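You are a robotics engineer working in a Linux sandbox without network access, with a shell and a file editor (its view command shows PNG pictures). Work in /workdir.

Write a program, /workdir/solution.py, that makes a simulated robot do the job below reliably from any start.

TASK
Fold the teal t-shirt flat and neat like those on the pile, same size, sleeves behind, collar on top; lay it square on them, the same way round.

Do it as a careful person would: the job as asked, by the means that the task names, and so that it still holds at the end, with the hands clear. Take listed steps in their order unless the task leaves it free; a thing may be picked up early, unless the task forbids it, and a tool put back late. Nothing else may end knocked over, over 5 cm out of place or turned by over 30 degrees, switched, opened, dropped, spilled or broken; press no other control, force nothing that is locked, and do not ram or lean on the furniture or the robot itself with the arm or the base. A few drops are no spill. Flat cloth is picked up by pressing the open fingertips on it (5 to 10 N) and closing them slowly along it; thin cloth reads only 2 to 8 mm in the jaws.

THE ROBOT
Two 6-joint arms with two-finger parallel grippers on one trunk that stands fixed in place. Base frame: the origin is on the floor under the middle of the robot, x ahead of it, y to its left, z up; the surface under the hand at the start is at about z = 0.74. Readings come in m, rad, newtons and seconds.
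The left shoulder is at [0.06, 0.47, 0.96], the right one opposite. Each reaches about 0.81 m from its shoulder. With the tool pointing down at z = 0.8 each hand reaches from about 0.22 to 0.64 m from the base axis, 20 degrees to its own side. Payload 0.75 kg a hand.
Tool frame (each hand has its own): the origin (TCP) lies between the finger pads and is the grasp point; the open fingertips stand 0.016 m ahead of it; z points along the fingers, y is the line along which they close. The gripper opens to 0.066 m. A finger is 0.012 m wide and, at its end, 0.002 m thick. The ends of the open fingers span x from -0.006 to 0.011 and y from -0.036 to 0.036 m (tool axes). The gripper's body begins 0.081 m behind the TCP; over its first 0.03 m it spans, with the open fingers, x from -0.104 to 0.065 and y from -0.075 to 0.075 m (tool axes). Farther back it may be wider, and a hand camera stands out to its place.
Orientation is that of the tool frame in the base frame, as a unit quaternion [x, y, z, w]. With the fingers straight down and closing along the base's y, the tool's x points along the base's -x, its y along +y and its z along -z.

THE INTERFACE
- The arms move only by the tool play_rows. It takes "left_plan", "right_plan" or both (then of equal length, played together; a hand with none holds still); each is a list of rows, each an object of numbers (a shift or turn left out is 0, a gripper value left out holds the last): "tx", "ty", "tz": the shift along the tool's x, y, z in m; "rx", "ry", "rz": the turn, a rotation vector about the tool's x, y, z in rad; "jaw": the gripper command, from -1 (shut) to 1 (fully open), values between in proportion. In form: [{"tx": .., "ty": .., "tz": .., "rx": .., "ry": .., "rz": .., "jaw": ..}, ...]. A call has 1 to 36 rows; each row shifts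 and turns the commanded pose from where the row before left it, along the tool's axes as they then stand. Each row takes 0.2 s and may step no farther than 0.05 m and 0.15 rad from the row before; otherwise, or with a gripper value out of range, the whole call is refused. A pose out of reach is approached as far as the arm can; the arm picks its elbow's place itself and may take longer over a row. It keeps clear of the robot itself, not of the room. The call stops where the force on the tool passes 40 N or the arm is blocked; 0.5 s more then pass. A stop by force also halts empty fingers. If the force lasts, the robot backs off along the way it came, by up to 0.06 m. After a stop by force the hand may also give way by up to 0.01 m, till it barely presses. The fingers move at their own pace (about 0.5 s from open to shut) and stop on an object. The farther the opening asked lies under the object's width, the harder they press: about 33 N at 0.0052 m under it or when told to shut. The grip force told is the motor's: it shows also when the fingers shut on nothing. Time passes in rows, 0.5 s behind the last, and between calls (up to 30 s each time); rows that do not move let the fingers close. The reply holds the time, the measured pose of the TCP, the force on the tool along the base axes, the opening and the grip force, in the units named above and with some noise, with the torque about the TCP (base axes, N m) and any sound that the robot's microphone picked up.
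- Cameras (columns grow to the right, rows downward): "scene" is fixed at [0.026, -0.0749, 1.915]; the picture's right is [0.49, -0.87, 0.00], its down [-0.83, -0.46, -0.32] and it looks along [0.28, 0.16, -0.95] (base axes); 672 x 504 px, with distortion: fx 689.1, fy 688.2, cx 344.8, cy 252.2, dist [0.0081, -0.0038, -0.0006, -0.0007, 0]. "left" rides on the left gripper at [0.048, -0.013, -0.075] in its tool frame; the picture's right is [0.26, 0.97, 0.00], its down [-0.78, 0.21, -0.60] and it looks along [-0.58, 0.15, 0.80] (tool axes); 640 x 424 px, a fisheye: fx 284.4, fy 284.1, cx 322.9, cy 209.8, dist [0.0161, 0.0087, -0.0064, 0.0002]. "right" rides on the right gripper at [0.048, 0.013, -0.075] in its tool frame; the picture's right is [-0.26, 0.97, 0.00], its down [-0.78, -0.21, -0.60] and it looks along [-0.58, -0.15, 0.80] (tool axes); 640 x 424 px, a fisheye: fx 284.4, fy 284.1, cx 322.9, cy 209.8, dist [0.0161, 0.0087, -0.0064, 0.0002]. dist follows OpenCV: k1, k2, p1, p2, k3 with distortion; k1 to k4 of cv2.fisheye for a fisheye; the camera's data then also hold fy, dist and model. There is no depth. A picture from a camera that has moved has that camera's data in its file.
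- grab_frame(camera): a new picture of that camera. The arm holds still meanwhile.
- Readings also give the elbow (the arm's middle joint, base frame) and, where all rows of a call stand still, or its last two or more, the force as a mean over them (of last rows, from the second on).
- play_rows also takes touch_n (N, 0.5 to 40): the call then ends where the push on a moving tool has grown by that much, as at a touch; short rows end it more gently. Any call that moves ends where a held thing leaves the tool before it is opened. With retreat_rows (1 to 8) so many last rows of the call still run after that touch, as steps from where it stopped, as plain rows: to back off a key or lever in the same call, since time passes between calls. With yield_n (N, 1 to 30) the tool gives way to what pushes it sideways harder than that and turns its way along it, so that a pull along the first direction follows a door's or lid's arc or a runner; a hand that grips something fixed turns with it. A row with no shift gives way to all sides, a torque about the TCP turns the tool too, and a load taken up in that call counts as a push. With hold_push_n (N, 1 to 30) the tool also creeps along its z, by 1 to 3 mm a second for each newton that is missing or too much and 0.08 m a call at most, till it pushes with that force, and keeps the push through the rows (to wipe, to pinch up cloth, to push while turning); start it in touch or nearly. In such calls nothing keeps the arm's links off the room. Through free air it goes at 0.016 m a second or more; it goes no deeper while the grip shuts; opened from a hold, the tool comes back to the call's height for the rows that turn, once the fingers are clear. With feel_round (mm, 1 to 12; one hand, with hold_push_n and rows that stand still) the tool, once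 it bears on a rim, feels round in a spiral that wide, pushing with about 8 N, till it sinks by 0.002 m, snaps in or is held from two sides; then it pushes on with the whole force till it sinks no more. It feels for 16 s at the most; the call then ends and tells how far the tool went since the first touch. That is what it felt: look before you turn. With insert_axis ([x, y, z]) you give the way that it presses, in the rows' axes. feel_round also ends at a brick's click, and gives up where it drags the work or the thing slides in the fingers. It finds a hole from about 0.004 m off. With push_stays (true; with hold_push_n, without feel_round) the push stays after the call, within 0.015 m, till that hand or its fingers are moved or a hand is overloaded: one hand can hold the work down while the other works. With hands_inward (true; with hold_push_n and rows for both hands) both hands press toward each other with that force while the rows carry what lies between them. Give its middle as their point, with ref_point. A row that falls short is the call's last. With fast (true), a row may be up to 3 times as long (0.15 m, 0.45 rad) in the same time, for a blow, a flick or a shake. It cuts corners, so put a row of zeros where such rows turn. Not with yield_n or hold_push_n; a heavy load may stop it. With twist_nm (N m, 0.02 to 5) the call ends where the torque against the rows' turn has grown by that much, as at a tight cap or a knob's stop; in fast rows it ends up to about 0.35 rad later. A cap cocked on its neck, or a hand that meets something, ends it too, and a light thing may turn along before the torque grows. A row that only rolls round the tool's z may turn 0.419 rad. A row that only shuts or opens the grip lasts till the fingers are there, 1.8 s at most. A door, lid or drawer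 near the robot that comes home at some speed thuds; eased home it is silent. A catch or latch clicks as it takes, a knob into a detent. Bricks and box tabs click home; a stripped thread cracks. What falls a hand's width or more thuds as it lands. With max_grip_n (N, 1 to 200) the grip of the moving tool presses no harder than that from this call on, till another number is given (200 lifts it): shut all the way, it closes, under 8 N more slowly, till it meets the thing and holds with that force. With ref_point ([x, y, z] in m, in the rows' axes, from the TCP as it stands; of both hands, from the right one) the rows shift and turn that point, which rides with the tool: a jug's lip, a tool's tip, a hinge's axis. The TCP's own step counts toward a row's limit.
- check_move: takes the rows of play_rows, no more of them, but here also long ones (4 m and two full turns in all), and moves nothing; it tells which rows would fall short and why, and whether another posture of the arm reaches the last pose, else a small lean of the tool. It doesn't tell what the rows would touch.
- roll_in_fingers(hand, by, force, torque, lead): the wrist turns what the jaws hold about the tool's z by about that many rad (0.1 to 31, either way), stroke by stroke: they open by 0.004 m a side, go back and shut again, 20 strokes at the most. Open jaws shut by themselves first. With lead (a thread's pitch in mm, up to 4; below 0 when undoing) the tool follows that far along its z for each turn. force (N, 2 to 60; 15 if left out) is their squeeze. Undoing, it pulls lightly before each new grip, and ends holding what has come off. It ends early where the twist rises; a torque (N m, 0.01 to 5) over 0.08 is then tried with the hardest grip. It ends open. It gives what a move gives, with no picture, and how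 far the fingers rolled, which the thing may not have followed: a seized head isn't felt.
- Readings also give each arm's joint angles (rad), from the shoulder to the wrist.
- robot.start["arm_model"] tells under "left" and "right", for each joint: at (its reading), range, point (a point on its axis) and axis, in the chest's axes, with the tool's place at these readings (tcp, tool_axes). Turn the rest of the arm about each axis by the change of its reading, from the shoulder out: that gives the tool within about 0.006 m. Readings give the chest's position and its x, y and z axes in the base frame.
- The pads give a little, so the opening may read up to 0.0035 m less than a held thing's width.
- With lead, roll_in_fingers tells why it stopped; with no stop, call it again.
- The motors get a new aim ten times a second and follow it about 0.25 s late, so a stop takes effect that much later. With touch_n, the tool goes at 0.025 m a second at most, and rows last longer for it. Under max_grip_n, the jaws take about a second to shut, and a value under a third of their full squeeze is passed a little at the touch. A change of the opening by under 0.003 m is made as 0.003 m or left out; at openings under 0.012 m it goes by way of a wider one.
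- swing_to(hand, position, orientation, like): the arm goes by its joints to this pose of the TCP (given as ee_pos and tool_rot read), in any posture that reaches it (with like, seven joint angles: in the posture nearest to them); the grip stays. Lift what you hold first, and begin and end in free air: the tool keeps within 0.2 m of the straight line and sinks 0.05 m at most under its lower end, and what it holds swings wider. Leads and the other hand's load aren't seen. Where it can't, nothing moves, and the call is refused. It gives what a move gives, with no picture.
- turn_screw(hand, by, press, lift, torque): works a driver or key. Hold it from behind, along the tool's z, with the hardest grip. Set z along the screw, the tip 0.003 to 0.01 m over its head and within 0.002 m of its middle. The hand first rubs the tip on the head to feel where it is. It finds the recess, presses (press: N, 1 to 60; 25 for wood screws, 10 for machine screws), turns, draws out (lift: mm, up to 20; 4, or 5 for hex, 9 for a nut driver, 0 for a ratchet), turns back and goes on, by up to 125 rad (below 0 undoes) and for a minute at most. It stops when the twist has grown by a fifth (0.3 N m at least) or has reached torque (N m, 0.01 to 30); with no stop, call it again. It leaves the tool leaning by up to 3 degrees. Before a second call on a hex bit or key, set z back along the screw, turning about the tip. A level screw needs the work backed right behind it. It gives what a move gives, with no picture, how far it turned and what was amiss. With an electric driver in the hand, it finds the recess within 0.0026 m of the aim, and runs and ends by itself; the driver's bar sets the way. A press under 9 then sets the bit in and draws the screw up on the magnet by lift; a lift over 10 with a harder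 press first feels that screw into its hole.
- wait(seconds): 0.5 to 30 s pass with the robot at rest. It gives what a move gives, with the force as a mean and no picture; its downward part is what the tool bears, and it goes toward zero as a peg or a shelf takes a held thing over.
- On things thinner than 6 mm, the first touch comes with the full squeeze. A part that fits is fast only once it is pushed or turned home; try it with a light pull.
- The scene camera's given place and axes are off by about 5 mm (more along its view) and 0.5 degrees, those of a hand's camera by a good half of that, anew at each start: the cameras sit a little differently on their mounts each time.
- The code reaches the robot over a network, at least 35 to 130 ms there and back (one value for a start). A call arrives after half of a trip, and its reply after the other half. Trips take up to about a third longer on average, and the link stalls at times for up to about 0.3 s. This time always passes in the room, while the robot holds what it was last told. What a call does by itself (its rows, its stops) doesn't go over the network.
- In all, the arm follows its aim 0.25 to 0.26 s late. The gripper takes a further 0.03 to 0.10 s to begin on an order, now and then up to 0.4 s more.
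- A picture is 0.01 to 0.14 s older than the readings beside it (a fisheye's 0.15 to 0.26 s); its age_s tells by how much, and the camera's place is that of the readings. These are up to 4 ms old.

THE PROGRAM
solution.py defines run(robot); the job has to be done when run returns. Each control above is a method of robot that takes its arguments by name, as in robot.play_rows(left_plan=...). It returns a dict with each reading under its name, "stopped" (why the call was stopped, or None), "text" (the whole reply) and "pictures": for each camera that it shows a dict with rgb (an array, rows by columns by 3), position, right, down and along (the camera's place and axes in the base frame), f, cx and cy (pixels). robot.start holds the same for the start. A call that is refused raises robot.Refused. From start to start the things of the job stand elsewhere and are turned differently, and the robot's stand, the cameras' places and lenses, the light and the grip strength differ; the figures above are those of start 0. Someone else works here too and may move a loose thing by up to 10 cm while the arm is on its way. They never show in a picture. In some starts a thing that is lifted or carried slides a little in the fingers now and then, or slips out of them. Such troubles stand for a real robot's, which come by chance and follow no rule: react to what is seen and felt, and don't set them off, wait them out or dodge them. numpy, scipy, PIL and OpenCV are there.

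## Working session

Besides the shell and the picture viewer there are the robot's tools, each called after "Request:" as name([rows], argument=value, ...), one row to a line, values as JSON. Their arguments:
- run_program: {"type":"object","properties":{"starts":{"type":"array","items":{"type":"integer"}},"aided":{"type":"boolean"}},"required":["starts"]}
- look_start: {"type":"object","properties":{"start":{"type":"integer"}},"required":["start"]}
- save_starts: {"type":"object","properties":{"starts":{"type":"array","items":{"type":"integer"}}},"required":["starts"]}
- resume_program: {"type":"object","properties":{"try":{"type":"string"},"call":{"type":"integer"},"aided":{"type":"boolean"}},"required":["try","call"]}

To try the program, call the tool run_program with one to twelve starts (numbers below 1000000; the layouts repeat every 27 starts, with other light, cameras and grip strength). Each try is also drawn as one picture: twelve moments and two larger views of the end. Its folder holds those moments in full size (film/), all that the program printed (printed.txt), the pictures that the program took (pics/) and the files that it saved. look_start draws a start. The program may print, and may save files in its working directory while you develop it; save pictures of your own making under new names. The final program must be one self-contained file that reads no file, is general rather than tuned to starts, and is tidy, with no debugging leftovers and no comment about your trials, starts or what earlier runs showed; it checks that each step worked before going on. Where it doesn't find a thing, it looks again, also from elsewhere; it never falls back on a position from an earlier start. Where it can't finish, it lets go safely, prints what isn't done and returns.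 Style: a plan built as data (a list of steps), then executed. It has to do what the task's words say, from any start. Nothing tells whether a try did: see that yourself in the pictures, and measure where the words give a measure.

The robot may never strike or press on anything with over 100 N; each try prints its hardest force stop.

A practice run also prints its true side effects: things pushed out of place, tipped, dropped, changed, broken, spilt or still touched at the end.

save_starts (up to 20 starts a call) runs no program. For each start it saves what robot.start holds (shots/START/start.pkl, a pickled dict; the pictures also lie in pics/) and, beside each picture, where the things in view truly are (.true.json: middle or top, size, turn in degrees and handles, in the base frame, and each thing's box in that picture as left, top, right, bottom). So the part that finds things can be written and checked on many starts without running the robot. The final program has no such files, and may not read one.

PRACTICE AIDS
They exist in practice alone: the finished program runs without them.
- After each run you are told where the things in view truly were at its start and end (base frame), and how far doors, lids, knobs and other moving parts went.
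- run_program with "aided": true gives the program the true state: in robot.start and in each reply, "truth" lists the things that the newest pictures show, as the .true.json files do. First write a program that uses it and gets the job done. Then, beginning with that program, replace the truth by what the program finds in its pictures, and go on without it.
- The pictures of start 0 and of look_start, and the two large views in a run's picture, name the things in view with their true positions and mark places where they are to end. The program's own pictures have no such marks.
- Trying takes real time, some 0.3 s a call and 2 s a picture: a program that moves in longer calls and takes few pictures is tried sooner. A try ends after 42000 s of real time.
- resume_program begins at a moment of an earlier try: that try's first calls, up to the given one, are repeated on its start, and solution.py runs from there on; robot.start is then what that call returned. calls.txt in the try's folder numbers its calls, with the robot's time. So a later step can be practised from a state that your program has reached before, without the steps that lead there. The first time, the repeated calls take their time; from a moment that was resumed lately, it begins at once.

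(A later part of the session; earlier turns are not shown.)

```bash
cd /workdir/dev && cat rig.py
```

```text
# ---------------------------------------------------------------- moving

class Trouble(Exception):
    """A step did not work out."""


XY, Z, HEADING, LEAN, OPENING, PUSH = slice(0, 2), 2, 3, slice(4, 6), 6, 7
PARTS = {"xy": XY, "height": Z, "heading": HEADING, "lean": LEAN, "opening": OPENING, "push": PUSH}
STIFFNESS = np.array([240.0, 240, 240, 130, 130, 100])   # of the joints, N m / rad
MOST_LEAN = 49 * DEG    # beyond it the wrist straightens and loses a freedom
DOWN = np.diag([-1.0, 1.0, -1.0])


def pose(xy, height, heading=0.0, lean=(0.0, 0.0), opening=FULL_OPENING):
    """A hand's pose: the point between the fingertips, its height over the table, the heading
    (square to the closing line), the way and angle by which the fingers point off the vertical,
    the opening, and the downward push."""
    return np.array([*xy, height, heading, *lean, opening, 0.0], float)


def changed(p, **parts):
    p = p.copy()
    for name, value in parts.items():
        p[PARTS[name]] = value
    return p


def tool_axes(p):
    return turn([p[LEAN][1], -p[LEAN][0], 0]) @ turn([0, 0, p[HEADING]]) @ DOWN


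def tips_from_tcp(axes):
    """From the TCP to the point between the fingertips, at the height of their lower corners."""
    return TIP * axes[:, 2] + [0, 0, min(0.011 * axes[2, 0], -0.006 * axes[2, 0]) - TABLE]


def tcp_of(p):
    return p[:3] - tips_from_tcp(tool_axes(p))


def drawn_back(p, distance):
    """The pose moved back along the fingers."""
    return p - np.r_[distance * tool_axes(p)[:, 2], np.zeros(5)]


class Rig:
    """The robot, commanded in true poses: its joint and camera errors are allowed for."""

    def __init__(self, robot):
        self.robot, self.reading = robot, robot.start
        chest = np.array(robot.start["chest position"], float)
        self.chain = {h: Chain(robot.start["arm_model"][h], chest) for h in HANDS}
        self.errors = {"left": np.zeros(12), "right": np.zeros(12), "scene": np.zeros(6)}
        self.mount, self.command, self.at = {}, {}, {}
        for hand in HANDS:
            view = View(hand, robot.start["pictures"][hand])
            tcp, axes = self.read_pose(hand)
            self.mount[hand] = (axes.T @ (view.position - tcp), view.axes @ axes)
            self.at[hand] = pose((0, 0), 0)
            self.take_stock(hand)

    def read_pose(self, hand):
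        return (np.array(self.reading[hand + "_ee_pos"], float),
                Rotation.from_quat(self.reading[hand + "_tool_rot"]).as_matrix())

    def joints(self, hand):
        return np.array(self.reading[hand + "_joint angles"], float)[Chain.USED]

    def width(self, hand):
        return self.reading[hand + "_gripper_width"]

    def holds(self, hand):
        return self.width(hand) > 0.0006 and self.reading[hand + "_grip_force"] > 1.0

    def measured(self, hand):
        """The hand's true pose now."""
        tcp, axes = self.chain[hand].forward(self.joints(hand) + self.errors[hand][:6])
        off = axes[:2, 2]
        lean = off / (np.linalg.norm(off) + 1e-9) * np.arccos(np.clip(-axes[2, 2], -1, 1))
        heading = turn_of(turn([-lean[1], lean[0], 0]) @ axes @ DOWN)[2]
        heading += 2 * np.pi * np.round((self.at[hand][HEADING] - heading) / (2 * np.pi))
        return np.r_[tcp + tips_from_tcp(axes), heading, lean, self.width(hand), 0.0]

    def take_stock(self, hand):
        """Go on from where the hand is, after a move that was cut short."""
        self.command[hand] = (*self.read_pose(hand), self.joints(hand), np.zeros(6))
        self.at[hand] = changed(self.measured(hand), opening=self.at[hand][OPENING])

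    def trim(self, hands):
        """Let the next move make up for what the hands, at rest in free air, are off their poses."""
        for hand in hands:
            (tcp, axes, *rest), aimed, got = self.command[hand], self.at[hand], self.measured(hand)
            self.command[hand] = (tcp + tcp_of(got) - tcp_of(aimed), tool_axes(got) @ tool_axes(aimed).T @ axes, *rest)

    def spare_reach(self, hand, p):
        """How much farther out from the shoulder the wrist could go."""
        wrist = tcp_of(p) - 0.2 * tool_axes(p)[:, 2] - self.chain[hand].shoulder
        out, up = np.hypot(wrist[0], wrist[1]), wrist[2]
        if up < 0.094:
            return 0.302 + np.sqrt(max(0.09 - (up - 0.047) ** 2, 0)) - out
        return np.sqrt(max(0.606 ** 2 - up * up, 0)) - out

    def leaned(self, hand, p, along=None, spare=0.02):
        """The pose with the fingers leaned just enough to reach it, if need be only along one line."""
        way = p[XY] - self.chain[hand].shoulder[:2]
        if along is not None:
            way = unit(along) * (way @ unit(along))
        way = way / np.linalg.norm(way)
        tries = [changed(p, lean=p[LEAN] + way * angle) for angle in np.arange(0, 49, 1.5) * DEG]
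        tries = [p] + [t for t in tries if np.linalg.norm(t[LEAN]) < MOST_LEAN]
        return max(tries, key=lambda t: min(self.spare_reach(hand, t), spare))

    def rows(self, hand, poses):
        """Rows for these poses. Each joint is led by as much as its friction makes it trail."""
        chain, offset = self.chain[hand], self.errors[hand][:6]
        (tcp, axes, joints, way), rows = self.command[hand], []
        for p in poses:
            goal = chain.inverse(tcp_of(p), tool_axes(p), joints + offset)
            if goal is None:
                raise Trouble(f"the {hand} hand cannot reach {np.round(p[XY], 2)}")
            lever = np.linalg.norm((tcp_of(p) - 0.2 * tool_axes(p)[:, 2] - chain.shoulder)[:2])
            friction = np.array([0.13, 1.5 * lever, 0.42, 0.1, 0.17, 0.22]) * DEG
            sag = np.array([0, 0.73 - 2 * lever, -0.33, 0, 0.2, 0]) * DEG
            way = np.clip(way + 3 * (goal - offset - joints) / friction, -1, 1)
            joints = goal - offset
            give = -p[PUSH] * chain.solve(goal)[2][2] / STIFFNESS
            next_tcp, next_axes = chain.forward(joints + way * friction + sag + give)
            step = np.r_[axes.T @ (next_tcp - tcp), turn_of(axes.T @ next_axes),
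                         np.clip(2 * p[OPENING] / FULL_OPENING - 1, -1, 1)]
            rows.append(dict(zip(("tx", "ty", "tz", "rx", "ry", "rz", "jaw"), step.tolist())))
            tcp, axes = next_tcp, next_axes
        return rows, (tcp, axes, joints, way)

    def play(self, paths, **options):
        """Play lists of poses, one row each; tells whether all rows ran in full."""
        count = max(len(path) for path in paths.values())
        for first in range(0, count, 36):
            parts = {h: (list(path) + [path[-1]] * count)[first:min(first + 36, count)]
                     for h, path in paths.items()}
            made = {h: self.rows(h, part) for h, part in parts.items()}
            self.reading = self.robot.play_rows(**{h + "_plan": m[0] for h, m in made.items()}, **options)
            for hand, (_, command) in made.items():
                self.command[hand], self.at[hand] = command, parts[hand][-1]
            short = self.reading["stopped"] or "out of reach" in self.reading["text"]
            self.note(list(made), short)  # DEV
            if short:
                for hand in made:
                    self.take_stock(hand)
                return False
        return True

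    def through(self, goals, speed, spin):
        """Rows along straight legs through each hand's goal poses, the hands keeping in step."""
        goals = {h: np.atleast_2d(g) for h, g in goals.items()}
        paths = {h: [self.at[h]] for h in goals}
        for leg in range(max(len(g) for g in goals.values())):
            steps = {h: g[min(leg, len(g) - 1)] - paths[h][-1] for h, g in goals.items()}
            seconds = max(max(np.linalg.norm(s[:3]) / speed, np.linalg.norm(s[3:6]) / spin,
                              abs(s[OPENING]) / 0.08, abs(s[PUSH]) / 15)
                          for s in steps.values())
            count = max(1, int(np.ceil(seconds / 0.2 - 0.05)))
            for hand, step in steps.items():
                start = paths[hand][-1]
                paths[hand] += [start + step * k / count for k in range(1, count + 1)]
        return {h: path[1:] for h, path in paths.items()}

    def move(self, goals, speed=0.15, spin=0.55, **options):
        return self.play(self.through(goals, speed, spin), **options)

    def can_reach(self, hand, poses):
        """Whether the arm could go through these poses from where it is."""
        try:
            text = self.robot.check_move(**{hand + "_plan": self.rows(hand, poses)[0]})["text"]
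        except (Trouble, self.robot.Refused) as e:
            say('   check', e)  # DEV
            return False
        say('   check', text[:300])  # DEV
        return "would fall short" not in text

    def place(self, view, errors=None):
        """The true place and axes of a picture's camera."""
        errors = self.errors[view.name] if errors is None else errors
        if view.name == "scene":
            return view.told[0] + errors[3:], view.told[1] @ turn(errors[:3])
        tcp, axes = self.chain[view.name].forward(view.joints + errors[:6])
        spot, look = self.mount[view.name]
        return tcp + axes @ (spot + errors[9:]), look @ turn(errors[6:9]) @ axes.T

    def look(self, camera):
        if camera != "scene":
            self.reading = self.robot.wait(seconds=0.5)
        view = View(camera, self.robot.grab_frame(camera=camera)["pictures"][camera])
        if camera != "scene":
            spot, look = self.mount[camera]
            axes = view.axes.T @ look
            view.joints = self.chain[camera].inverse(view.position - axes @ spot, axes, self.joints(camera))
        view.position, view.axes = self.place(view)
        self.keep(view)  # DEV
        return view

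    def parked(self, hand):
        return pose((0.32, 0.44 * SIDE[hand]), 0.20, -30 * DEG * SIDE[hand])

    def park(self):
        self.move({hand: self.parked(hand) for hand in HANDS})

    def view_from(self, hand, target, height, heading, tilt=0.0):
        """A picture of a place from a hand's camera, with the other hand out of the way."""
        back = (height + 0.09) * np.tan(18 * DEG + tilt) - 0.048 - 0.09 * np.sin(tilt)
        xy = np.asarray(target) - unit(heading) * back
        xy[0] = max(xy[0], 0.29 if height < 0.13 else 0.25)
        for _ in range(40):
            p = self.leaned(hand, pose(xy, height, heading, unit(heading) * tilt), spare=0.025)
            if self.spare_reach(hand, p) > 0.024 and np.linalg.norm(p[LEAN]) < max(tilt + 5 * DEG, 20 * DEG):
                break
            xy = xy + (self.chain[hand].shoulder[:2] - xy) * 0.025
        self.move({hand: p, OTHER[hand]: self.parked(OTHER[hand])})
        return self.look(hand)


# ---------------------------------------------------------------- finding things

ERROR_SIZES = {"scene": np.r_[[0.4 * DEG] * 3, 0.004, 0.004, 0.008],
               "left": np.r_[np.array([1.5, 1, 1, 4, 3, 4, 0.3, 0.3, 0.3]) * DEG, [0.003] * 3]}
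ERROR_SIZES["right"] = ERROR_SIZES["left"]


def fit_shape(shape, guess, leeway, points, first_gate=0.04):
    """The numbers with which an outline best runs through the points, and which points it meets."""
    guess, leeway = np.array(guess, float), np.array(leeway, float)
    numbers = guess
    for gate in np.geomspace(first_gate, 0.003, 16):
        miss = outside_by(shape(numbers), points)[0]
        weight = 1 / (1 + (miss / gate) ** 2) / 0.005
        slope = np.array([np.clip(outside_by(shape(numbers + 1e-4 * step), points)[0] - miss, -1e-4, 1e-4)
                          for step in np.diag(leeway)]) * weight / 1e-4
        numbers = numbers - leeway * np.linalg.solve(slope @ slope.T + np.eye(len(guess)),
                                                     slope @ (miss * weight) + (numbers - guess) / leeway)
    return numbers, np.abs(outside_by(shape(numbers), points)[0]) < 0.005


def cut_off(polygon, beyond):
    """What is left of a polygon without the part where the linear measure is positive."""
    kept = []
    for a, b, far_a, far_b in zip(polygon, np.roll(polygon, -1, 0), beyond, np.roll(beyond, -1)):
        if far_a <= 0:
            kept.append(a)
        if far_a * far_b < 0:
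            kept.append(a + (b - a) * far_a / (far_a - far_b))
    return np.array(kept)


# A shirt is told by: its frame, each side's width at the hem and at the shoulder, and where it begins.
WIDTHS, BEGIN = {"left": slice(3, 5), "right": slice(5, 7)}, 7
UNFOLDED = np.array([0.3, 0.3, 0.3, 0.3, -0.01])


def shirt_shape(numbers):
    outline = cut_off(SHIRT, numbers[BEGIN] - SHIRT[:, 0])
    for side in HANDS:
        low, high = numbers[WIDTHS[side]]
        outline = cut_off(outline, SIDE[side] * outline[:, 1] - low - (high - low) * outline[:, 0] / 0.335)
    return Frame(*numbers[:3]).to_base(outline)


def fit_shirt(guesses, points, first_gate=0.04):
    """The best of the fits from these guesses, and which points it meets."""
    return max((fit_shape(shirt_shape, g, np.r_[0.1, 0.1, 0.3, np.where(np.isclose(g[3:], UNFOLDED), 1e-9, 0.01)],
                          points, first_gate) for g in guesses), key=lambda fit: fit[1].sum())


def other_cloth(views, shirt):
    """The middle of the largest patch of teal on the table that is not the shirt, or None."""
    grid = Frame(0.5, 0, 0).grid(0.35, 0.75, 0.01)
    seen = np.zeros(grid.shape[:2], np.float32)
    for view in views:
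        at = np.argwhere(shown_at(view, colours(view.rgb)["teal"], grid, PILE_EDGE))
        spots = grid[tuple(at.T)]
        below = spots + (spots - view.position[:2]) * (PILE_EDGE - CLOTH) / (view.position[2] - PILE_EDGE)
        seen[tuple(at[outside_by(shirt_shape(shirt), below)[0] > 0.02].T)] += 1
    share = cv2.GaussianBlur(np.sqrt(seen), (0, 0), 5)
    return grid[np.unravel_index(share.argmax(), share.shape)] if share.max() > 0.25 else None


def patch_near(views, colour, near, top, radius, least):
    """The middle of the patch of a colour, of at least some area, that lies nearest to a place; or None."""
    grid = Frame(*near, 0).grid(radius, radius, 0.002)
    seen = np.any([shown_at(view, colours(view.rgb)[colour], grid, top) for view in views], 0)
    count, labels = cv2.connectedComponents(cv2.morphologyEx(seen.astype(np.uint8), cv2.MORPH_CLOSE, np.ones((9, 9))))
    patches = [grid[labels == k] for k in range(1, count)]
    return min((np.median(patch, 0) for patch in patches if len(patch) * 0.002 ** 2 > least),
               key=lambda middle: np.linalg.norm(middle - near), default=None)


def fit_folded(views, near, top):
    """The frame of a folded shirt that lies print up around a place, or None."""
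    yellow = patch_near(views, "yellow", near, top, 0.17, 6e-4)
    red = None if yellow is None else patch_near(views, "red", yellow, top, 0.085, 2e-4)
    if red is None:
        return None
    heading = np.arctan2(*(Frame(0, 0, 33 * DEG).to_own(yellow - red))[::-1])
    guess = np.r_[Frame(*yellow, heading).to_base(-DISC), heading]
    points = edge_points(views, 0.02, top - 0.022)
    numbers, met = fit_shape(lambda n: Frame(*n).to_base(FOLDED), guess, (0.01, 0.01, 0.1),
                             points[np.linalg.norm(points - guess[:2], axis=1) < 0.14], 0.02)
    return Frame(*numbers) if met.sum() > 15 else None


def calibrate(rig, views, shirt):
    """Fit the joint and camera errors, and the shirt's place, to pictures of the open shirt."""
    names = ("scene", "left", "right")
    cuts = np.cumsum([len(ERROR_SIZES[n]) for n in names])
    sizes = np.concatenate([ERROR_SIZES[n] for n in names] + [[1.0] * 3])
    slots = dict(zip(names + ("shirt",), np.split(np.arange(len(sizes)), cuts)))
    seen = [(view, view.rays(cloth_edges(view)[0])) for view in views]

    def landed(x, view, rays):
        points, reach = meet_level(*rig.place(view, x[slots[view.name]]), rays, CLOTH)
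        return Frame(*x[-3:]).to_own(points), reach

    x = np.concatenate([rig.errors[n] for n in names] + [shirt.numbers()])
    for gate in np.geomspace(0.04, 0.004, 18):
        curvature, gradient, misses = np.eye(len(x)), np.r_[(x / sizes)[:-3], 0, 0, 0], []
        for view, rays in seen:
            if len(rays) < 20:
                continue
            points, reach = landed(x, view, rays)
            miss, normal = outside_by(SHIRT, points)
            weight = min(1, np.sqrt(60 / len(rays))) / (0.001 + reach / view.focal[0]) / (1 + (miss / gate) ** 2)
            slope = np.zeros((len(x), len(rays)))
            for k in np.r_[slots[view.name], slots["shirt"]]:
                moved = landed(x + 1e-4 * sizes * (np.arange(len(x)) == k), view, rays)[0]
                slope[k] = ((moved - points) * normal).sum(1) * weight / 1e-4
            curvature += slope @ slope.T
            gradient += slope @ (miss * weight)
            misses.append(np.abs(miss[np.abs(miss) < 0.02]))
        x = x - np.linalg.solve(curvature, gradient) * sizes
    rig.errors.update({name: x[slots[name]] for name in names})
    for hand in HANDS:
        rig.at[hand] = changed(rig.measured(hand), opening=rig.at[hand][OPENING])
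    for view in views:
        view.position, view.axes = rig.place(view)
    return Frame(*x[-3:]), np.median(np.concatenate(misses))
```

```bash
cd /workdir/dev && sed -n 1,420p job.py
```

```text
# ---------------------------------------------------------------- the job

HALF_WIDTH = 0.075      # from the shirt's middle line to the fold of a side
HALF_FOLD = 0.185       # from the hem to the fold across the shirt
LENGTH = SHIRT[:, 0].max()
HEM_X = 0.305           # the hem lies here while the sides are folded,
ASIDE = 0.035           # this far off the robot's middle, for both hands to reach;
NEAR_HEM_X = 0.25       # and here when the shoulders are taken
PACKET_X = 0.6          # the middle of the folded shirt lies here while the pile is before it
GAP = 0.055             # between the two
ROOM = 0.3              # the folding needs the table this far to each side
CUFF_GRIP, CORNER_GRIP = (0.2605, 0.197), (0.02, 0.1145)
FIRM = 0.0017           # thinner than this, the jaws hold no more than the very edge
# Looks at the open shirt that calibrate the arms: place on the shirt, height, heading, tilt.
SURVEY = ([((0.12, 0.06), 0.24, 0, 0), ((0.24, 0.08), 0.22, -80, 0)],
          [((0.26, 0.16), 0.10, 0, 0), ((0.33, 0.05), 0.10, -35, 30), ((0.27, 0.15), 0.12, -130, 0),
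           ((0.06, 0.10), 0.12, -90, 0), ((0.02, -0.09), 0.09, -60, 25), ((0.2, 0.15), 0.14, 40, 0)])


class Job:
    """What is known of the shirt and the pile, and the steps that work on them."""

    def __init__(self, robot):
        self.rig = Rig(robot)
        self.shirt = None       # its numbers, as shirt_shape takes them
        self.aim = None         # the numbers that the present step is to give it
        self.pile = None        # frame of the pile's top shirt
        self.home = None        # where the pile lay before it was first moved
        self.laid = None        # frame of the shirt in that of the pile, once it lies on it
        self.pile_hand = None   # the hand on the pile's side

    @property
    def frame(self):
        return Frame(*self.shirt[:3])

    def width_at(self, u):
        return {h: np.interp(u, (0, 0.335), self.shirt[WIDTHS[h]]) for h in HANDS}

    def middle(self):
        """The frame in the middle of the shirt, once its sides are folded."""
        u = (self.shirt[BEGIN] + LENGTH) / 2
        width = self.width_at(u)
        return Frame(*self.frame.to_base((u, (width["left"] - width["right"]) / 2)), self.frame.heading)

    # ---- seeing

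    def off_pile(self, points):
        return outside_by(self.pile.to_base(FOLDED), points)[0]

    def shirt_edges(self, views):
        """Points on the table where these pictures show an edge of cloth that is not the pile's."""
        flat, high = edge_points(views), edge_points(views, base=PILE_EDGE)
        u, v = self.frame.to_own(flat).T
        doubled = (u < 0.33) & (np.where(v > 0, *(self.shirt[WIDTHS[h]][0] for h in HANDS)) < 0.2)
        points = np.where(doubled[:, None], edge_points(views, 0.022 if self.shirt[BEGIN] > 0 else 0.012), flat)
        return points[(np.minimum(self.off_pile(flat), self.off_pile(high)) > 0.015) & (np.hypot(u - 0.18, v) < 0.42)]

    def shift_at(self, spot, points, radius, leeway):
        """How far the outline around a spot lies from its measured place, and how many points say so."""
        outline = shirt_shape(self.shirt) - spot
        shift, met = fit_shape(lambda n: Frame(*(spot + n[:2]), n[2]).to_base(outline), np.zeros(3),
                               (leeway, leeway, 0.03), points[np.linalg.norm(points - spot, axis=1) < radius], radius / 4)
        return shift[:2], met.sum()

    def follow(self, expected, leeway, lying):
        """While the hands hold the shirt, find its place from the part that lies flat."""
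        self.rig.trim(HANDS)
        self.shirt[:3] = expected.numbers()
        points = self.shirt_edges([self.rig.look(camera) for camera in ("scene", *HANDS)])
        points = points[lying(*expected.to_own(points).T)]
        self.shirt[:3], met = fit_shape(lambda n: shirt_shape(np.r_[n, self.shirt[3:]]), self.shirt[:3], leeway, points)
        say('follow', show(self.frame), show(expected), met.sum(), len(points))  # DEV
        return self.frame

    def measure(self, *shapes):
        """Look at the shirt from both sides and from above, and fit the best of the shapes it may have."""
        tag('look')  # DEV
        self.shirt = shapes[0].copy()
        middle = self.frame.to_base((max(0.2, (self.shirt[BEGIN] + LENGTH) / 2), 0))
        views = [self.rig.view_from(h, middle + (0, SIDE[h] * 0.07), 0.22, -SIDE[h] * 80 * DEG) for h in HANDS]
        self.rig.park()
        points = self.shirt_edges(views + [self.rig.look("scene")])
        shifts = [(0, 0), (0.07, 0), (-0.07, 0), (0, 0.07), (0, -0.07)]
        self.shirt, met = fit_shirt([shape + np.r_[shift, np.zeros(6)] for shape in shapes for shift in shifts], points)
        stray = np.sum(outside_by(shirt_shape(self.shirt), points)[0] > 0.025)
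        say('found', show(self.frame), (self.shirt[3:] * 1000).round(0), met.sum(), len(points), 'stray', stray)  # DEV
        if met.sum() < 50 or stray > 0.15 * met.sum():
            raise Trouble("the shirt does not have the shape it should have")

    def find_folded(self, near, top):
        """The frame of the folded shirt that lies on top around a place."""
        tag('pile')  # DEV
        for heading, aside in ((70, 0), (-70, -0.1), (40, 0.1)):
            views = [self.rig.view_from(self.pile_hand, near + (0, aside), top + 0.18, a * DEG) for a in (0, heading)]
            found = fit_folded(views, near, TABLE + top)
            if found is not None:
                say('folded', show(found))  # DEV
                return found
        raise Trouble("the pile was not found")

    def find_pile(self, near):
        if self.laid is None:
            self.pile = self.find_folded(near, PILE_HEIGHT)
        else:
            shirt = self.find_folded(near, STACK_HEIGHT)
            heading = shirt.heading - self.laid.heading
            self.pile = Frame(*Frame(*shirt.origin, heading).to_base(-self.laid.origin), heading)

    # ---- touching

    def go(self, goals, speed=0.15):
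        if not self.rig.move(goals, speed):
            raise Trouble("a move was cut short")

    def hover(self, goals):
        """Bring the open hands over their goals and take their pictures."""
        tag('over')  # DEV
        self.go({h: changed(drawn_back(p, 0.085), opening=FULL_OPENING) for h, p in goals.items()})
        views = [self.rig.look(h) for h in goals]
        self.rig.trim(goals)
        return views

    def hover_over_shirt(self, goals):
        """Hover, and see that the shirt still lies where it was measured; gives its edges."""
        points = self.shirt_edges(self.hover(goals))
        shift, met = self.shift_at(np.mean([p[XY] for p in goals.values()], 0), points, 0.25, 0.03)
        still = np.sum(np.abs(outside_by(shirt_shape(self.shirt), points)[0]) < 0.008)
        say('hover', still, met, len(points), (shift * 1000).round(1))  # DEV
        if still < max(12, 0.7 * met):
            raise Trouble("the shirt is not where it was")
        return points

    def press(self, goals, force):
        rig = self.rig
        self.go({h: drawn_back(p, 0.034) for h, p in goals.items()}, 0.1)
        rig.trim(goals)
        tag('down')  # DEV
        self.go({h: drawn_back(p, 0.008) for h, p in goals.items()}, 0.05)
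        self.go({h: [p, changed(p, push=force)] for h, p in goals.items()}, 0.013)
        self.go({h: changed(rig.at[h], height=min(rig.at[h][Z], rig.measured(h)[Z])) for h in goals}, 0.03)

    def shove(self, paths, force):
        """Press at the first pose of each path and slide what lies there along the rest."""
        rig = self.rig
        self.press({h: path[0] for h, path in paths.items()}, force)
        tag('shove')  # DEV
        self.go({h: [changed(p, height=rig.at[h][Z], push=force) for p in path[1:]] for h, path in paths.items()}, 0.07)
        self.go({h: [changed(rig.at[h], xy=2 * rig.at[h][XY] - rig.measured(h)[XY])] * 3 + [changed(rig.at[h], push=0)]
                 for h in paths}, 0.04)
        self.withdraw(paths)

    def pinch(self, grips, force, thickness, tilt=0.0, roll=3 * DEG, lead=0.0):
        """Take edges of the shirt: one fingertip presses on it and the other slides in from the table.
        Each grip is: the place on the cloth, the way out over the edge, the hand's heading, its opening."""
        rig = self.rig

        def hand_pose(hand, wider=0.0):
            _, out, heading, opening = grips[hand]
            lean = unit(heading) * tilt - unit(out) * roll
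            p = pose(inner[hand] + unit(out) * opening / 2, thickness, heading, lean, opening + wider)
            return rig.leaned(hand, p, heading, 0.015)

        def closing(hand):
            wide, out = rig.at[hand], unit(grips[hand][1])
            shut = changed(wide, xy=wide[XY] - out * (wide[OPENING] / 2 + lead), opening=0,
                           height=wide[Z] - np.sin(roll) * wide[OPENING] / 2)
            return [wide + (shut - wide) * f for f in np.linspace(0, 1 - 0.013 / wide[OPENING], 5)[1:]] + [shut] * 3

        inner = {h: grip[0] for h, grip in grips.items()}
        points = self.hover_over_shirt({h: hand_pose(h) for h in grips})
        inner = {h: spot + self.shift_at(spot, points, 0.06, 0.003)[0] for h, spot in inner.items()}
        weak = list(grips)
        for wider in (0.0, 0.006, 0.012):
            if wider:
                tag('again')  # DEV
                self.go({h: changed(rig.at[h], push=0, height=thickness + 0.008) for h in weak}, 0.05)
                self.go({h: changed(hand_pose(h, wider), height=thickness + 0.008) for h in weak}, 0.05)
            self.press({h: hand_pose(h, wider) for h in weak}, force)
            tag('close')  # DEV
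            rig.play({h: closing(h) for h in weak})
            weak = [h for h in grips if not rig.holds(h) or rig.width(h) < FIRM]
            if not weak:
                break
        if not self.holding():
            raise Trouble("a hand did not get the cloth")

    def holding(self):
        return all(self.rig.holds(hand) for hand in HANDS)

    def carry(self, paths, speed, onward=1.0, back=None):
        """Carry the cloth with both hands. If it slips beyond some share of the way, the other hand
        finishes alone; before that it puts the cloth back, by the poses given or else the way it came."""
        rig = self.rig

        def follow(poses):
            return rig.move({h: [rig.leaned(h, p, spare=0.015) for p in poses[h]] for h in HANDS}, speed)

        start = dict(rig.at)
        if follow(paths) and self.holding():
            return
        reached = np.argmin([np.linalg.norm((p - rig.at["left"])[:3]) for p in paths["left"]])
        if reached >= onward * len(paths["left"]):
            follow({h: path[reached:] for h, path in paths.items()})
            return
        follow(back(rig.at) if back else {h: path[:reached][::-1] + [start[h]] for h, path in paths.items()})
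        raise Trouble("the cloth slipped from a hand")

    def release(self, ways, opening, rise):
        """Open the hands and stroke the edges that they held down flat, each along its own way."""
        rig, paths = self.rig, {}
        tag('open')  # DEV
        for hand, way in ways.items():
            held = rig.at[hand]
            opened = changed(held, xy=held[XY] + way / np.linalg.norm(way) * 0.01, opening=opening)
            stroked = changed(opened, xy=opened[XY] + way, height=held[Z] + rise)
            paths[hand] = [rig.leaned(hand, p, spare=0.01) for p in (opened, opened, stroked)]
        rig.move(paths, 0.05)
        self.withdraw(ways)

    def withdraw(self, hands):
        tag('up')  # DEV
        paths = {}
        for hand in hands:
            p = changed(self.rig.at[hand], push=0)
            lifted = [changed(p, xy=p[XY] - p[LEAN] * back, height=p[Z] + up) for back, up in ((0.01, 0.035), (0.04, 0.11))]
            paths[hand] = [self.rig.leaned(hand, q, spare=0.01) for q in lifted]
        self.rig.move(paths)

    def let_go(self):
        """Open the hands where they are, and take them away."""
        rig = self.rig
        low = [h for h in HANDS if rig.at[h][OPENING] < 0.01 or rig.at[h][Z] < 0.08]
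        if low:
            rig.move({h: changed(rig.at[h], push=0, height=rig.at[h][Z] + 0.004) for h in low})
            rig.move({h: changed(rig.at[h], opening=max(0.03, rig.at[h][OPENING])) for h in low})
            self.withdraw(low)
        rig.park()
        rig.trim(HANDS)

    def look_again(self):
        """Find out how things lie after a step went wrong."""
        if self.pile is not None:
            self.find_pile(self.pile.origin)
            if self.laid is None:
                self.measure(*[shape for shape in (self.shirt, self.aim) if shape is not None])

    def slide_shirt(self, spots, stops, headings, force):
        """Press on spots of the shirt and slide it so that its middle runs through these frames."""
        rig, start = self.rig, self.middle() if len(spots) == 1 else self.frame
        way = stages(start, stops)
        height = 0.006 if self.shirt[BEGIN] > 0 else 0.003
        paths = {h: [pose(now.to_base(spot), height, now.heading + headings[h]) for now in way] for h, spot in spots.items()}
        paths = {h: [rig.leaned(h, p, p[HEADING]) for p in path] for h, path in paths.items()}
        self.aim = np.r_[stops[-1].to_base(start.to_own(self.shirt[:2])), stops[-1].heading, self.shirt[3:]]
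        self.hover_over_shirt({h: path[0] for h, path in paths.items()})
        self.shove(paths, force)
        self.measure(self.aim)

    def slide_pile(self, goal, within, via=None):
        """Press on the middle of the pile and slide it to a goal. It turns only while it is on its way."""
        rig, hand = self.rig, self.pile_hand
        top = PILE_HEIGHT if self.laid is None else STACK_HEIGHT
        for _ in range(3):
            start = self.pile
            if start.lies_at(goal, *within):
                return
            if via is None or start.lies_at(goal, 0.08, np.pi):
                detour = max(0, abs(goal.heading - start.heading) / 3 - np.linalg.norm(goal.origin - start.origin))
                via = (start.origin + goal.origin) / 2 + (0, SIDE[hand] * min(detour, 0.05))
            legs = [np.linalg.norm(via - end.origin) for end in (start, goal)]
            way = stages(start, [Frame(*via, start.toward(goal, legs[0] / sum(legs)).heading), goal])
            path = [pose(now.origin, PILE_HEIGHT + (-0.003 if self.laid is None else 0.008),
                         now.heading - SIDE[hand] * 10 * DEG) for now in way]
            path = [rig.leaned(hand, p, p[HEADING]) for p in path]
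            views = self.hover({hand: changed(path[0], height=top)})
            disc = patch_near(views, "yellow", self.pile.to_base(DISC), TABLE + top, 0.06, 2e-4)
            say('disc', disc is not None and self.pile.to_own(disc))  # DEV
            if disc is None or np.linalg.norm(self.pile.to_own(disc) - DISC) > 0.035:
                raise Trouble("the pile is not where it was")
            self.home = self.home or self.pile
            self.shove({hand: path}, 6.0)
            self.pile, via = goal, None
            self.find_pile(goal.origin)
            pprobe(self, 'pile')  # DEV
        if not self.pile.lies_at(goal, *np.multiply(within, 1.7)):
            raise Trouble("the pile does not slide into place")

    # ---- the steps

    def survey(self):
        """Find the open shirt, calibrate the arms and cameras on it, and find the pile."""
        rig = self.rig
        tag('survey')  # DEV
        rig.park()
        guesses = [np.r_[x, y, a, UNFOLDED] for x in (0.22, 0.32) for y in (-0.12, 0, 0.12) for a in (-0.2, 0.2)]
        views = [rig.look("scene")]
        shirt, met = fit_shirt(guesses, edge_points(views))
        if met.sum() < 60:
            views += [rig.view_from(h, (0.42, SIDE[h] * 0.1), 0.24, 0.0) for h in HANDS]
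            shirt, met = fit_shirt(guesses, edge_points(views))
        if met.sum() < 60:
            raise Trouble("the open shirt was not found")
        frame = Frame(*shirt[:3])
        for stage in SURVEY:
            for hand in HANDS:
                views += [rig.view_from(hand, frame.to_base((u, SIDE[hand] * v)), height,
                                        SIDE[hand] * heading * DEG, tilt * DEG)
                          for (u, v), height, heading, tilt in stage]
            rig.park()
            frame, miss = calibrate(rig, views, frame)
        self.shirt, around = np.r_[frame.numbers(), UNFOLDED], [rig.look(c) for c in ("scene", *HANDS)]
        moved = fit_shirt([self.shirt], edge_points(around[:1]))[0] - self.shirt
        say('calibrated', show(frame), miss, moved[:3])  # DEV
        if miss > 0.0015 or np.linalg.norm(moved[:2]) > 0.005:
            raise Trouble("the pictures of the shirt do not agree")
        near = other_cloth(around, self.shirt)
        if near is None:
            around += [rig.view_from(h, (0.55, SIDE[h] * 0.45), 0.24, 0.0) for h in HANDS]
            near = other_cloth(around, self.shirt)
        if near is None:
            raise Trouble("the pile was not found")
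        self.pile_hand = "left" if near[1] > 0 else "right"
        self.find_pile(near)
        rig.park()

    def make_room(self):
        """Slide the pile aside if it lies where the shirt is to be folded."""
        side = SIDE[self.pile_hand]
        lacking = ROOM - (side * self.pile.to_base(FOLDED)[:, 1]).min()
        if lacking > 0.012:
            self.slide_pile(Frame(*(self.pile.origin + (0, side * lacking)), self.pile.heading), (0.012, 15 * DEG))
            self.rig.park()

    def straighten(self, side, within):
        """Slide the shirt with both hands to where this side of it can be taken."""
        goal = Frame(HEM_X, -SIDE[side] * ASIDE, 0)
        between = (0.2, 0) if self.is_open(OTHER[side]) else (0.24, SIDE[side] * 0.05)
        for _ in range(3):
            if self.frame.lies_at(goal, within, 5 * within):
                return
            self.slide_shirt({h: np.add(between, (0, SIDE[h] * 0.095)) for h in HANDS}, [goal],
                             {h: -SIDE[h] * 35 * DEG for h in HANDS}, 5.0)
        if not self.frame.lies_at(goal, 0.025, 7 * DEG):
            raise Trouble("the shirt does not slide into place")

    def is_open(self, side):
        return self.width_at(0)[side] > 0.2

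    def fold_side(self, side, cuff_slack, within):
        """Take a cuff and the hem's corner, and fold that side over the shirt's back."""
        if self.is_open(side):
            self.straighten(side, within)
            self.turn_side_over(side, cuff_slack)
        if np.abs(self.shirt[WIDTHS[side]] - HALF_WIDTH).max() > 0.025:
            raise Trouble(f"the {side} side is not folded to the pile's width")

    def turn_side_over(self, side, cuff_slack):
        rig, frame, sign, cuff, corner = self.rig, self.frame, SIDE[side], side, OTHER[side]
        spots = {cuff: np.multiply(CUFF_GRIP, (1, sign)), corner: np.multiply(CORNER_GRIP, (1, sign))}
        headings = {cuff: -sign * 2 * DEG, corner: sign * 45 * DEG}
        openings, slack, arch = {cuff: 0.03, corner: 0.04}, {cuff: cuff_slack, corner: 0.007}, {cuff: 0.8, corner: 1.1}
        self.pinch({h: (frame.to_base(spots[h]), frame.heading + headings[h] + sign * np.pi / 2,
                        frame.heading + headings[h], openings[h]) for h in HANDS}, 6.0, 0.002, lead=-0.002)

        goal = Frame(HEM_X, sign * ASIDE, 0)
        tag('drag')  # DEV
        self.carry({h: [changed(rig.at[h], xy=now.to_base(spots[h]), height=0.014, push=0, heading=now.heading + headings[h])
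                        for now in stages(frame, [goal])] for h in HANDS}, 0.08, back=lambda at: {h: [at[h]] for h in HANDS})
        now = self.follow(goal, (0.01, 0.01, 0.05), lambda u, v: sign * v < 0.04)
        self.aim = self.shirt.copy()
        self.aim[WIDTHS[side]] = HALF_WIDTH

        arcs = {h: [] for h in HANDS}
        for hand in HANDS:
            start, (u, v), hinge = rig.at[hand], spots[hand], sign * (HALF_WIDTH + slack[hand])
            for share in np.arange(1, 13) / 12:
                p = changed(start, xy=now.to_base((u, hinge + (v - hinge) * np.cos(np.pi * share))),
                            height=arch[hand] * abs(v - hinge) * np.sin(np.pi * share) + 0.012 + 0.004 * share,
                            lean=start[LEAN] * (1 - share))
                if hand == corner:
                    p[HEADING] -= sign * 70 * DEG * share
                    p[LEAN] += unit(now.heading + sign * 70 * DEG) * 35 * DEG * share
                arcs[hand].append(p)
        tag('arc')  # DEV
        self.carry(arcs, 0.12, 0.55)
        self.release({cuff: -sign * now.axes[1] * 0.02, corner: -sign * now.axes[1] * 0.001}, 0.022, 0.004)
        probe(self, 'open')  # DEV
        self.measure(self.aim)

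    def fold_in_half(self, press=-0.02, **more):
        """Take the shoulders with both hands and lay them on the hem."""
        if self.shirt[BEGIN] < 0:
            hand, goal = OTHER[self.pile_hand], Frame(NEAR_HEM_X + LENGTH / 2 - 0.005, 0, 0)
            for _ in range(2):
                if not self.middle().lies_at(goal, 0.018, 6 * DEG):
                    self.slide_shirt({hand: (press, 0)}, [goal], {hand: 0.0}, 5.0)
            self.turn_shoulders_over(**more)
        if abs(self.shirt[BEGIN] - HALF_FOLD) > 0.025:
            raise Trouble("the shirt is not folded to the pile's length")

    def turn_shoulders_over(self, inward=0.028, opening=0.054, lands=0.02, wipe=0.02, low=0.042, back=42, force=5.0,
                            lead=0.006, taut=0.003, grip=0.305, roll=3, swing=22, lean=30):
        rig, frame, width = self.rig, self.frame, self.width_at(0.33)
        splay, tilt, top, swing, wide = 22 * DEG, 25 * DEG, 0.155, swing * DEG, lean * DEG
        self.pinch({h: (frame.to_base((grip, SIDE[h] * (width[h] - inward))), frame.heading + SIDE[h] * splay,
                        frame.heading + SIDE[h] * (splay - np.pi / 2), opening) for h in HANDS},
                   force, 0.003, tilt, roll * DEG, lead)
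        across = {h: frame.to_own(rig.measured(h)[XY])[1] + SIDE[h] * taut for h in HANDS}

        def held(hand, place, height, share):
            heading = place.heading + SIDE[hand] * (splay - (splay + swing) * share - np.pi / 2)
            lean = unit(heading) * wide + place.axes[0] * back * DEG * share ** 2
            return pose(place.to_base((0, across[hand])), height, heading, lean, 0)

        above = Frame(*frame.to_base((grip, 0)), frame.heading)

        def laid_back(at):
            drawn = Frame(*frame.to_base((grip + 0.07 * (at["left"][Z] / top) ** 2, 0)), frame.heading)
```

```bash
cd /workdir/dev && sed -n 418,520p job.py; echo ------; cat devlib.py; echo -----; cat e27.py; echo ----; cat e30.py; echo ----; cat build.py var.sh
```

```text
        def laid_back(at):
            drawn = Frame(*frame.to_base((grip + 0.07 * (at["left"][Z] / top) ** 2, 0)), frame.heading)
            return {h: [held(h, above, at[h][Z], 0), held(h, drawn, 0.02, 0)] for h in HANDS}

        tag('lift')  # DEV
        self.carry({h: [held(h, above, 0.015, 0), held(h, above, top, 0.3)] for h in HANDS}, 0.1, back=laid_back)
        now = self.follow(Frame(*frame.to_base((0.08, 0)), frame.heading), (0.04, 0.005, 0.02),
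                          lambda u, v: (u < 0.12) & (np.abs(v) < 0.14))
        probe(self, 'lift')  # DEV
        hem = self.width_at(0)
        goal = Frame(*now.to_base((lands, (hem["left"] - hem["right"] - width["left"] + width["right"]) / 2)), now.heading)
        self.aim = np.r_[goal.to_base((grip, 0)), goal.heading + SIDE[self.pile_hand] * np.pi,
                         self.shirt[WIDTHS["right"]], self.shirt[WIDTHS["left"]], HALF_FOLD]
        tag('lay')  # DEV
        self.carry({h: [held(h, above.toward(goal, np.sin(a)), low + (top - low) * np.cos(a), 0.3 + 0.7 * np.sin(a))
                        for a in np.linspace(0, 90, 9)[1:] * DEG] for h in HANDS}, 0.1, 0.4, laid_back)
        self.release({h: unit(now.heading + SIDE[h] * (np.pi - swing)) * wipe for h in HANDS}, 0.03, 0.0)
        self.measure(self.aim)
        probe(self, 'half')  # DEV

    def turn_round(self):
        """Turn the folded shirt so that its collar lies away from the robot, and slide it out."""
        hand = OTHER[self.pile_hand]
        goal = Frame(PACKET_X, SIDE[hand] * 0.01, 0)
        for _ in range(3):
            if self.middle().lies_at(goal, 0.02, 7 * DEG):
                probe(self, 'round')  # DEV
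                return
            heading = self.frame.heading
            turning = [Frame(0.45, SIDE[hand] * 0.08, a) for a in (heading, 0)] if abs(heading) > 30 * DEG else []
            self.slide_shirt({hand: (0, 0)}, turning + [goal], {hand: -SIDE[hand] * 25 * DEG}, 5.0)
        raise Trouble("the folded shirt does not slide into place")

    def before_shirt(self):
        """The place for the pile in line with the folded shirt, between it and the robot."""
        shirt = self.middle()
        return Frame(*shirt.to_base((FOLDED[0, 0] - GAP - (LENGTH - self.shirt[BEGIN]) / 2, 0)), shirt.heading)

    def fetch_pile(self):
        """Draw the pile in front of the folded shirt."""
        self.find_pile(self.pile.origin)
        goal = self.before_shirt()
        say('goal', show(goal))  # DEV
        self.slide_pile(goal, (0.014, 5 * DEG), goal.origin + (0, SIDE[self.pile_hand] * 0.22))
        self.rig.park()

    def trailing_offset(self):
        """How far to the left of the pile's middle the far end of the held shirt lies."""
        sides = []
        for hand in HANDS:
            u, v = self.pile.to_own(edge_points([self.rig.look(hand)], base=TABLE + PILE_HEIGHT + 0.012)).T
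            out = SIDE[hand] * v[(u > 0.03) & (u < 0.12)]
            sides.append(out[(out > 0.04) & (out < 0.14)])
        say('trailing', [(len(s), len(s) and round(np.percentile(s, 75) * 1000)) for s in sides])  # DEV
        return (np.percentile(sides[0], 75) - np.percentile(sides[1], 75)) / 2 if min(map(len, sides)) > 5 else 0.0

    def lay_on_pile(self, apart=0.056, uneven=0.0, gain=7.0):
        """Take the fold with both hands and draw the shirt onto the pile, slowly so that the pile stays."""
        if not self.pile.lies_at(self.before_shirt(), 0.025, 9 * DEG):
            self.fetch_pile()
        pile, middle, tilt, inset = self.pile, self.middle(), 16 * DEG, 0.018
        grip = inset - (LENGTH - self.shirt[BEGIN]) / 2
        self.pinch({h: (middle.to_base((grip + SIDE[h] * uneven, SIDE[h] * apart)), middle.heading + np.pi,
                        middle.heading + SIDE[h] * np.pi / 2, inset + 0.016 + SIDE[h] * uneven) for h in HANDS},
                   6.0, 0.004, -tilt, 5 * DEG, 0.002)

        def held(place, steps, aside=0.0, skew=0.0):
            frames = [(Frame(*place.to_base((u, aside)), place.heading + skew), height) for u, height in steps]
            return {h: [pose(f.to_base((0, SIDE[h] * apart)), PILE_HEIGHT + height, f.heading + SIDE[h] * np.pi / 2,
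                             -SIDE[h] * f.axes[1] * tilt, 0) for f, height in frames] for h in HANDS}

        tag('lift')  # DEV
        self.carry(held(middle, [(grip, -0.02), (grip - 0.01, 0.04)]), 0.1)
        self.rig.trim(HANDS)
        tag('lay')  # DEV
        self.carry(held(pile, [(0.085, 0.038), (0.04, 0.064), (0.0, 0.075), (grip + 0.036, 0.056)]), 0.022, 0.0)
        aside = skew = 0.0
        for steps in ([(grip + 0.014, 0.042)], [(grip + 0.004, 0.034), (grip, 0.018)]):
            pprobe(self, 'held')  # DEV
            offset = np.clip(self.trailing_offset(), -0.02, 0.02)
            aside, skew = aside - 0.2 * offset, skew - gain * offset
            self.carry(held(pile, steps, aside, skew), 0.022, 0.0)
        self.trailing_offset(); pprobe(self, 'held')  # DEV
        self.release({h: -pile.axes[0] * 0.015 for h in HANDS}, 0.026, 0.004)
        self.laid = Frame(0, 0, 0)
        shirt = self.find_folded(pile.origin, STACK_HEIGHT)
        self.laid = Frame(*pile.to_own(shirt.origin), shirt.heading - pile.heading)
        say('laid', show(self.laid))  # DEV
        pprobe(self, 'laid')  # DEV

    def return_pile(self):
        """Slide the pile back to where it lay."""
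        if self.home is not None:
            self.slide_pile(self.home, (0.022, 14 * DEG))
        tag('end'); [self.rig.view_from(self.pile_hand, self.pile.origin, 0.24, self.pile.heading + a * DEG) for a in (0, -70, 70)]; pprobe(self, 'laid')  # DEV
        self.rig.park()
------

import time, pickle, os, sys
np.set_printoptions(precision=3, suppress=True, linewidth=220)
T0=time.time(); TAG=['']; NP=[0]; LOGF=open('log.txt','w',buffering=1)
def say(*a): print(*a,file=LOGF)
def _note(s,hands,short):
    L=s.reading
    for h in hands:
        m=s.measured(h); d=m-s.at[h]
        say(f"{TAG[0]:8s} t={L['clock']:.0f}/{time.time()-T0:.0f} {h[0]} xy={m[:2]} h={m[2]*1000:.1f} a={np.degrees(m[3:6]).round(0)} d={(d[:3]*1000).round(1)} F={L[h+'_contact_force']} w={m[6]*1000:.1f} g={L[h+'_grip_force']:.0f}")
    extra=[l for l in L['text'].split('\n') if not l.startswith(('left_','right_','clock','chest','pictures','truth','left joints','right joints','stops so'))]
    if extra: say('     |',' | '.join(extra)[:400])
def _keep(s,view):
    NP[0]+=1; view.tag=TAG[0]; view.at={h:s.at[h].copy() for h in HANDS}
    pickle.dump(view.__dict__,open(f'v{NP[0]:03d}_{TAG[0]}_{view.name}.pkl','wb'))
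Rig.note=_note; Rig.keep=_keep
def tag(t): TAG[0]=t
def truth(rig,name=''):
    r=rig.robot.grab_frame(camera='scene')
    v=View('scene',r['pictures']['scene']); v.position,v.axes=rig.place(v); tag(name); rig.keep(v)
    for t in r.get('truth',[]):
        if t['name']=='teal t-shirt':
            say('   TRUTH',name,{k:v for k,v in t.items() if k not in('box','name','corners')})
            o=np.array(t['own_corners']); h=(o[0]+o[1])/2; d=np.array(t['neck'])-h; say('   TRUE FRAME',h[:2],np.degrees(np.arctan2(d[1],d[0])).round(1))
            return t
def which(robot):
    p=np.array(robot.start['pictures']['scene']['position'])
    return min(STARTS,key=lambda i:np.linalg.norm(p-STARTS[i]))
def snap(rig,name,**more):
    """state for resuming"""
    pickle.dump(dict(errors=rig.errors,mount=rig.mount,command=rig.command,at=rig.at,chain={h:c.__dict__ for h,c in rig.chain.items()},clock=rig.reading['clock'],**more),open(f'snap_{name}.pkl','wb'))
    say('SNAP',name,rig.reading['clock'])
def show(f): return f'({f.origin[0]:.3f},{f.origin[1]:.3f},{np.degrees(f.heading):.1f})'
def restore(robot):
    import base64
    S=pickle.loads(base64.b64decode(SNAP)); rig=Rig.__new__(Rig); rig.robot=robot
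    rig.errors,rig.mount,rig.command,rig.at=S['errors'],S['mount'],S['command'],S['at']; rig.chain={}
    for h,d in S['chain'].items(): rig.chain[h]=Chain.__new__(Chain); rig.chain[h].__dict__=d
    rig.reading=robot.wait(seconds=0.5)
    return rig,S
PEEK={"hang","lay","laid"}; TRIES=1
def peek(job,name,cams):
    if name in PEEK:
        t=TAG[0]; tag(name)
        for c in cams: job.rig.look(c)
        tag(t)
def watch(job,k):
    rig=job.rig; t=TAG[0]; tag('watch')
    if k==0: rig.move({'left':pose((0.42,0.27),0.10,-90*DEG,unit(-90*DEG)*45*DEG)})
    else: rig.move({'left':rig.leaned('left',pose((0.36,max(-0.1,job.pile.origin[1]+0.3)),0.12,-80*DEG,unit(-70*DEG)*50*DEG))})
    tag(t)
def save(job,name):
    snap(job.rig,name,shirt=job.shirt,pile=job.pile.numbers(),carrier=job.pile_hand,home=job.home and job.home.numbers(),laid=job.laid and job.laid.numbers())
def load_job(robot):
    job=Job.__new__(Job); job.rig,S=restore(robot); job.shirt=S['shirt']; job.pile=Frame(*S['pile']); job.pile_hand=S['carrier']; job.aim=None
    job.home,job.laid=(Frame(*S[k]) if S.get(k) is not None else None for k in ('home','laid'))
    return job
def execute(job,plan):
    import traceback
    for name,step,kw in plan:
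        for attempt in range(TRIES):
            say('=====',name,attempt,kw)
            try:
                if attempt: job.look_again()
                job.aim=None; step(job,**kw); break
            except (Trouble,job.rig.robot.Refused) as e:
                say('TROUBLE',e); print('TROUBLE',name,e); job.let_go()
            except Exception:
                say(traceback.format_exc()); raise
        else: return
        save(job,name)

def probe(job,name):
    r=job.rig.robot.grab_frame(camera='scene')
    for t in r.get('truth',[]):
        if t['name']=='teal t-shirt':
            P=np.array(t['own_corners']+[t['neck']]); Q=np.c_[job.frame.to_own(P[:,:2]),P[:,2]-0.74]
            say('PROBE',name,' '.join('(%d,%d,%d)'%tuple(q*1000) for q in Q),'top',round((t['top_z']-0.74)*1000))

def pprobe(job,name):
    r=job.rig.robot.grab_frame(camera='right'); T=r.get('truth',[])
    ps=[t for t in T if t['name'].startswith('folded')]
    F=job.pile
    if ps:
        t=max(ps,key=lambda t:t['centre'][2]); F=Frame(*t['centre'][:2],np.radians(t['yaw']+90))
    low=' '.join('low(%d,%d,%d)'%(*(F.to_own(t['centre'][:2])*1000),t['yaw']+90-np.degrees(F.heading)) for t in sorted(ps,key=lambda t:t['centre'][2])[:-1])
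    for t in T:
        if t['name']=='teal t-shirt':
            P=np.array(t['own_corners']+[t['neck'],t['centre']]); Q=np.c_[F.to_own(P[:,:2]),P[:,2]-0.78]
            say('PPROBE',name,show(F),low,' '.join('(%d,%d,%d)'%tuple(q*1000) for q in Q),'top',round((t['top_z']-0.78)*1000))

-----


def run(robot):
    global TRIES
    TRIES=2
    st=which(robot); job=Job(robot)
    V={'A':dict(swing=35,lean=32,back=28),'B':dict(swing=22,lean=31,back=20),'C':dict(swing=45,lean=33,back=36)}; H={'k':0.062,'l':0.075,'h':0.115}
    w={0:'Al',1:'Bl',3:'Cl',14:'Ak',18:'Bk',26:'Ck',9:'Ah',21:'Bh',4:'Cl',7:'Al',12:'Bk',22:'Ck'}[st]
    say('VARIANT',w)
    def side(job,first): job.fold_side(job.pile_hand if first else OTHER[job.pile_hand], 0.016 if first else 0.010, 0.014 if first else 0.025)
    execute(job,[('survey',Job.survey,{}),('room',Job.make_room,{}),('flap1',side,dict(first=True)),('flap2',side,dict(first=False)),('half',Job.fold_in_half,V[w[0]]),
      ('round',Job.turn_round,{}),('fetch',Job.fetch_pile,{}),('onpile',Job.lay_on_pile,dict(high=H[w[1]])),('back',Job.return_pile,{})])
----


def run(robot):
    job=load_job(robot); job.lay_on_pile(**VAR); pile=job.pile
    tag('end'); [job.rig.view_from(job.pile_hand, pile.origin, 0.24, pile.heading + a * DEG) for a in (0, -70, 70)]; pprobe(job, 'laid')
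----
import sys,glob,pickle,os,base64
st={}
for d in glob.glob('/workdir/shots/*'):
    st[int(os.path.basename(d))]=[round(float(x),4) for x in pickle.load(open(d+'/start.pkl','rb'))['pictures']['scene']['position']]
fs=[f for f in sys.argv[1:] if f.endswith('.py')]; sn=[f for f in sys.argv[1:] if f.endswith('.pkl')]
open('/workdir/solution.py','w').write(''.join(open('/workdir/dev/'+f).read() for f in fs)+f'\nSTARTS={st}\n'+(f'SNAP={base64.b64encode(open(sn[0],"rb").read())}\n' if sn else ''))
#!/bin/bash
# var.sh eN.py snap 'dict(...)'
cd /workdir/dev && python3 build.py core.py rig.py devlib.py job.py $1 $2 && echo "VAR=$3" >> /workdir/solution.py && python3 -c "import ast;ast.parse(open('/workdir/solution.py').read())"
```

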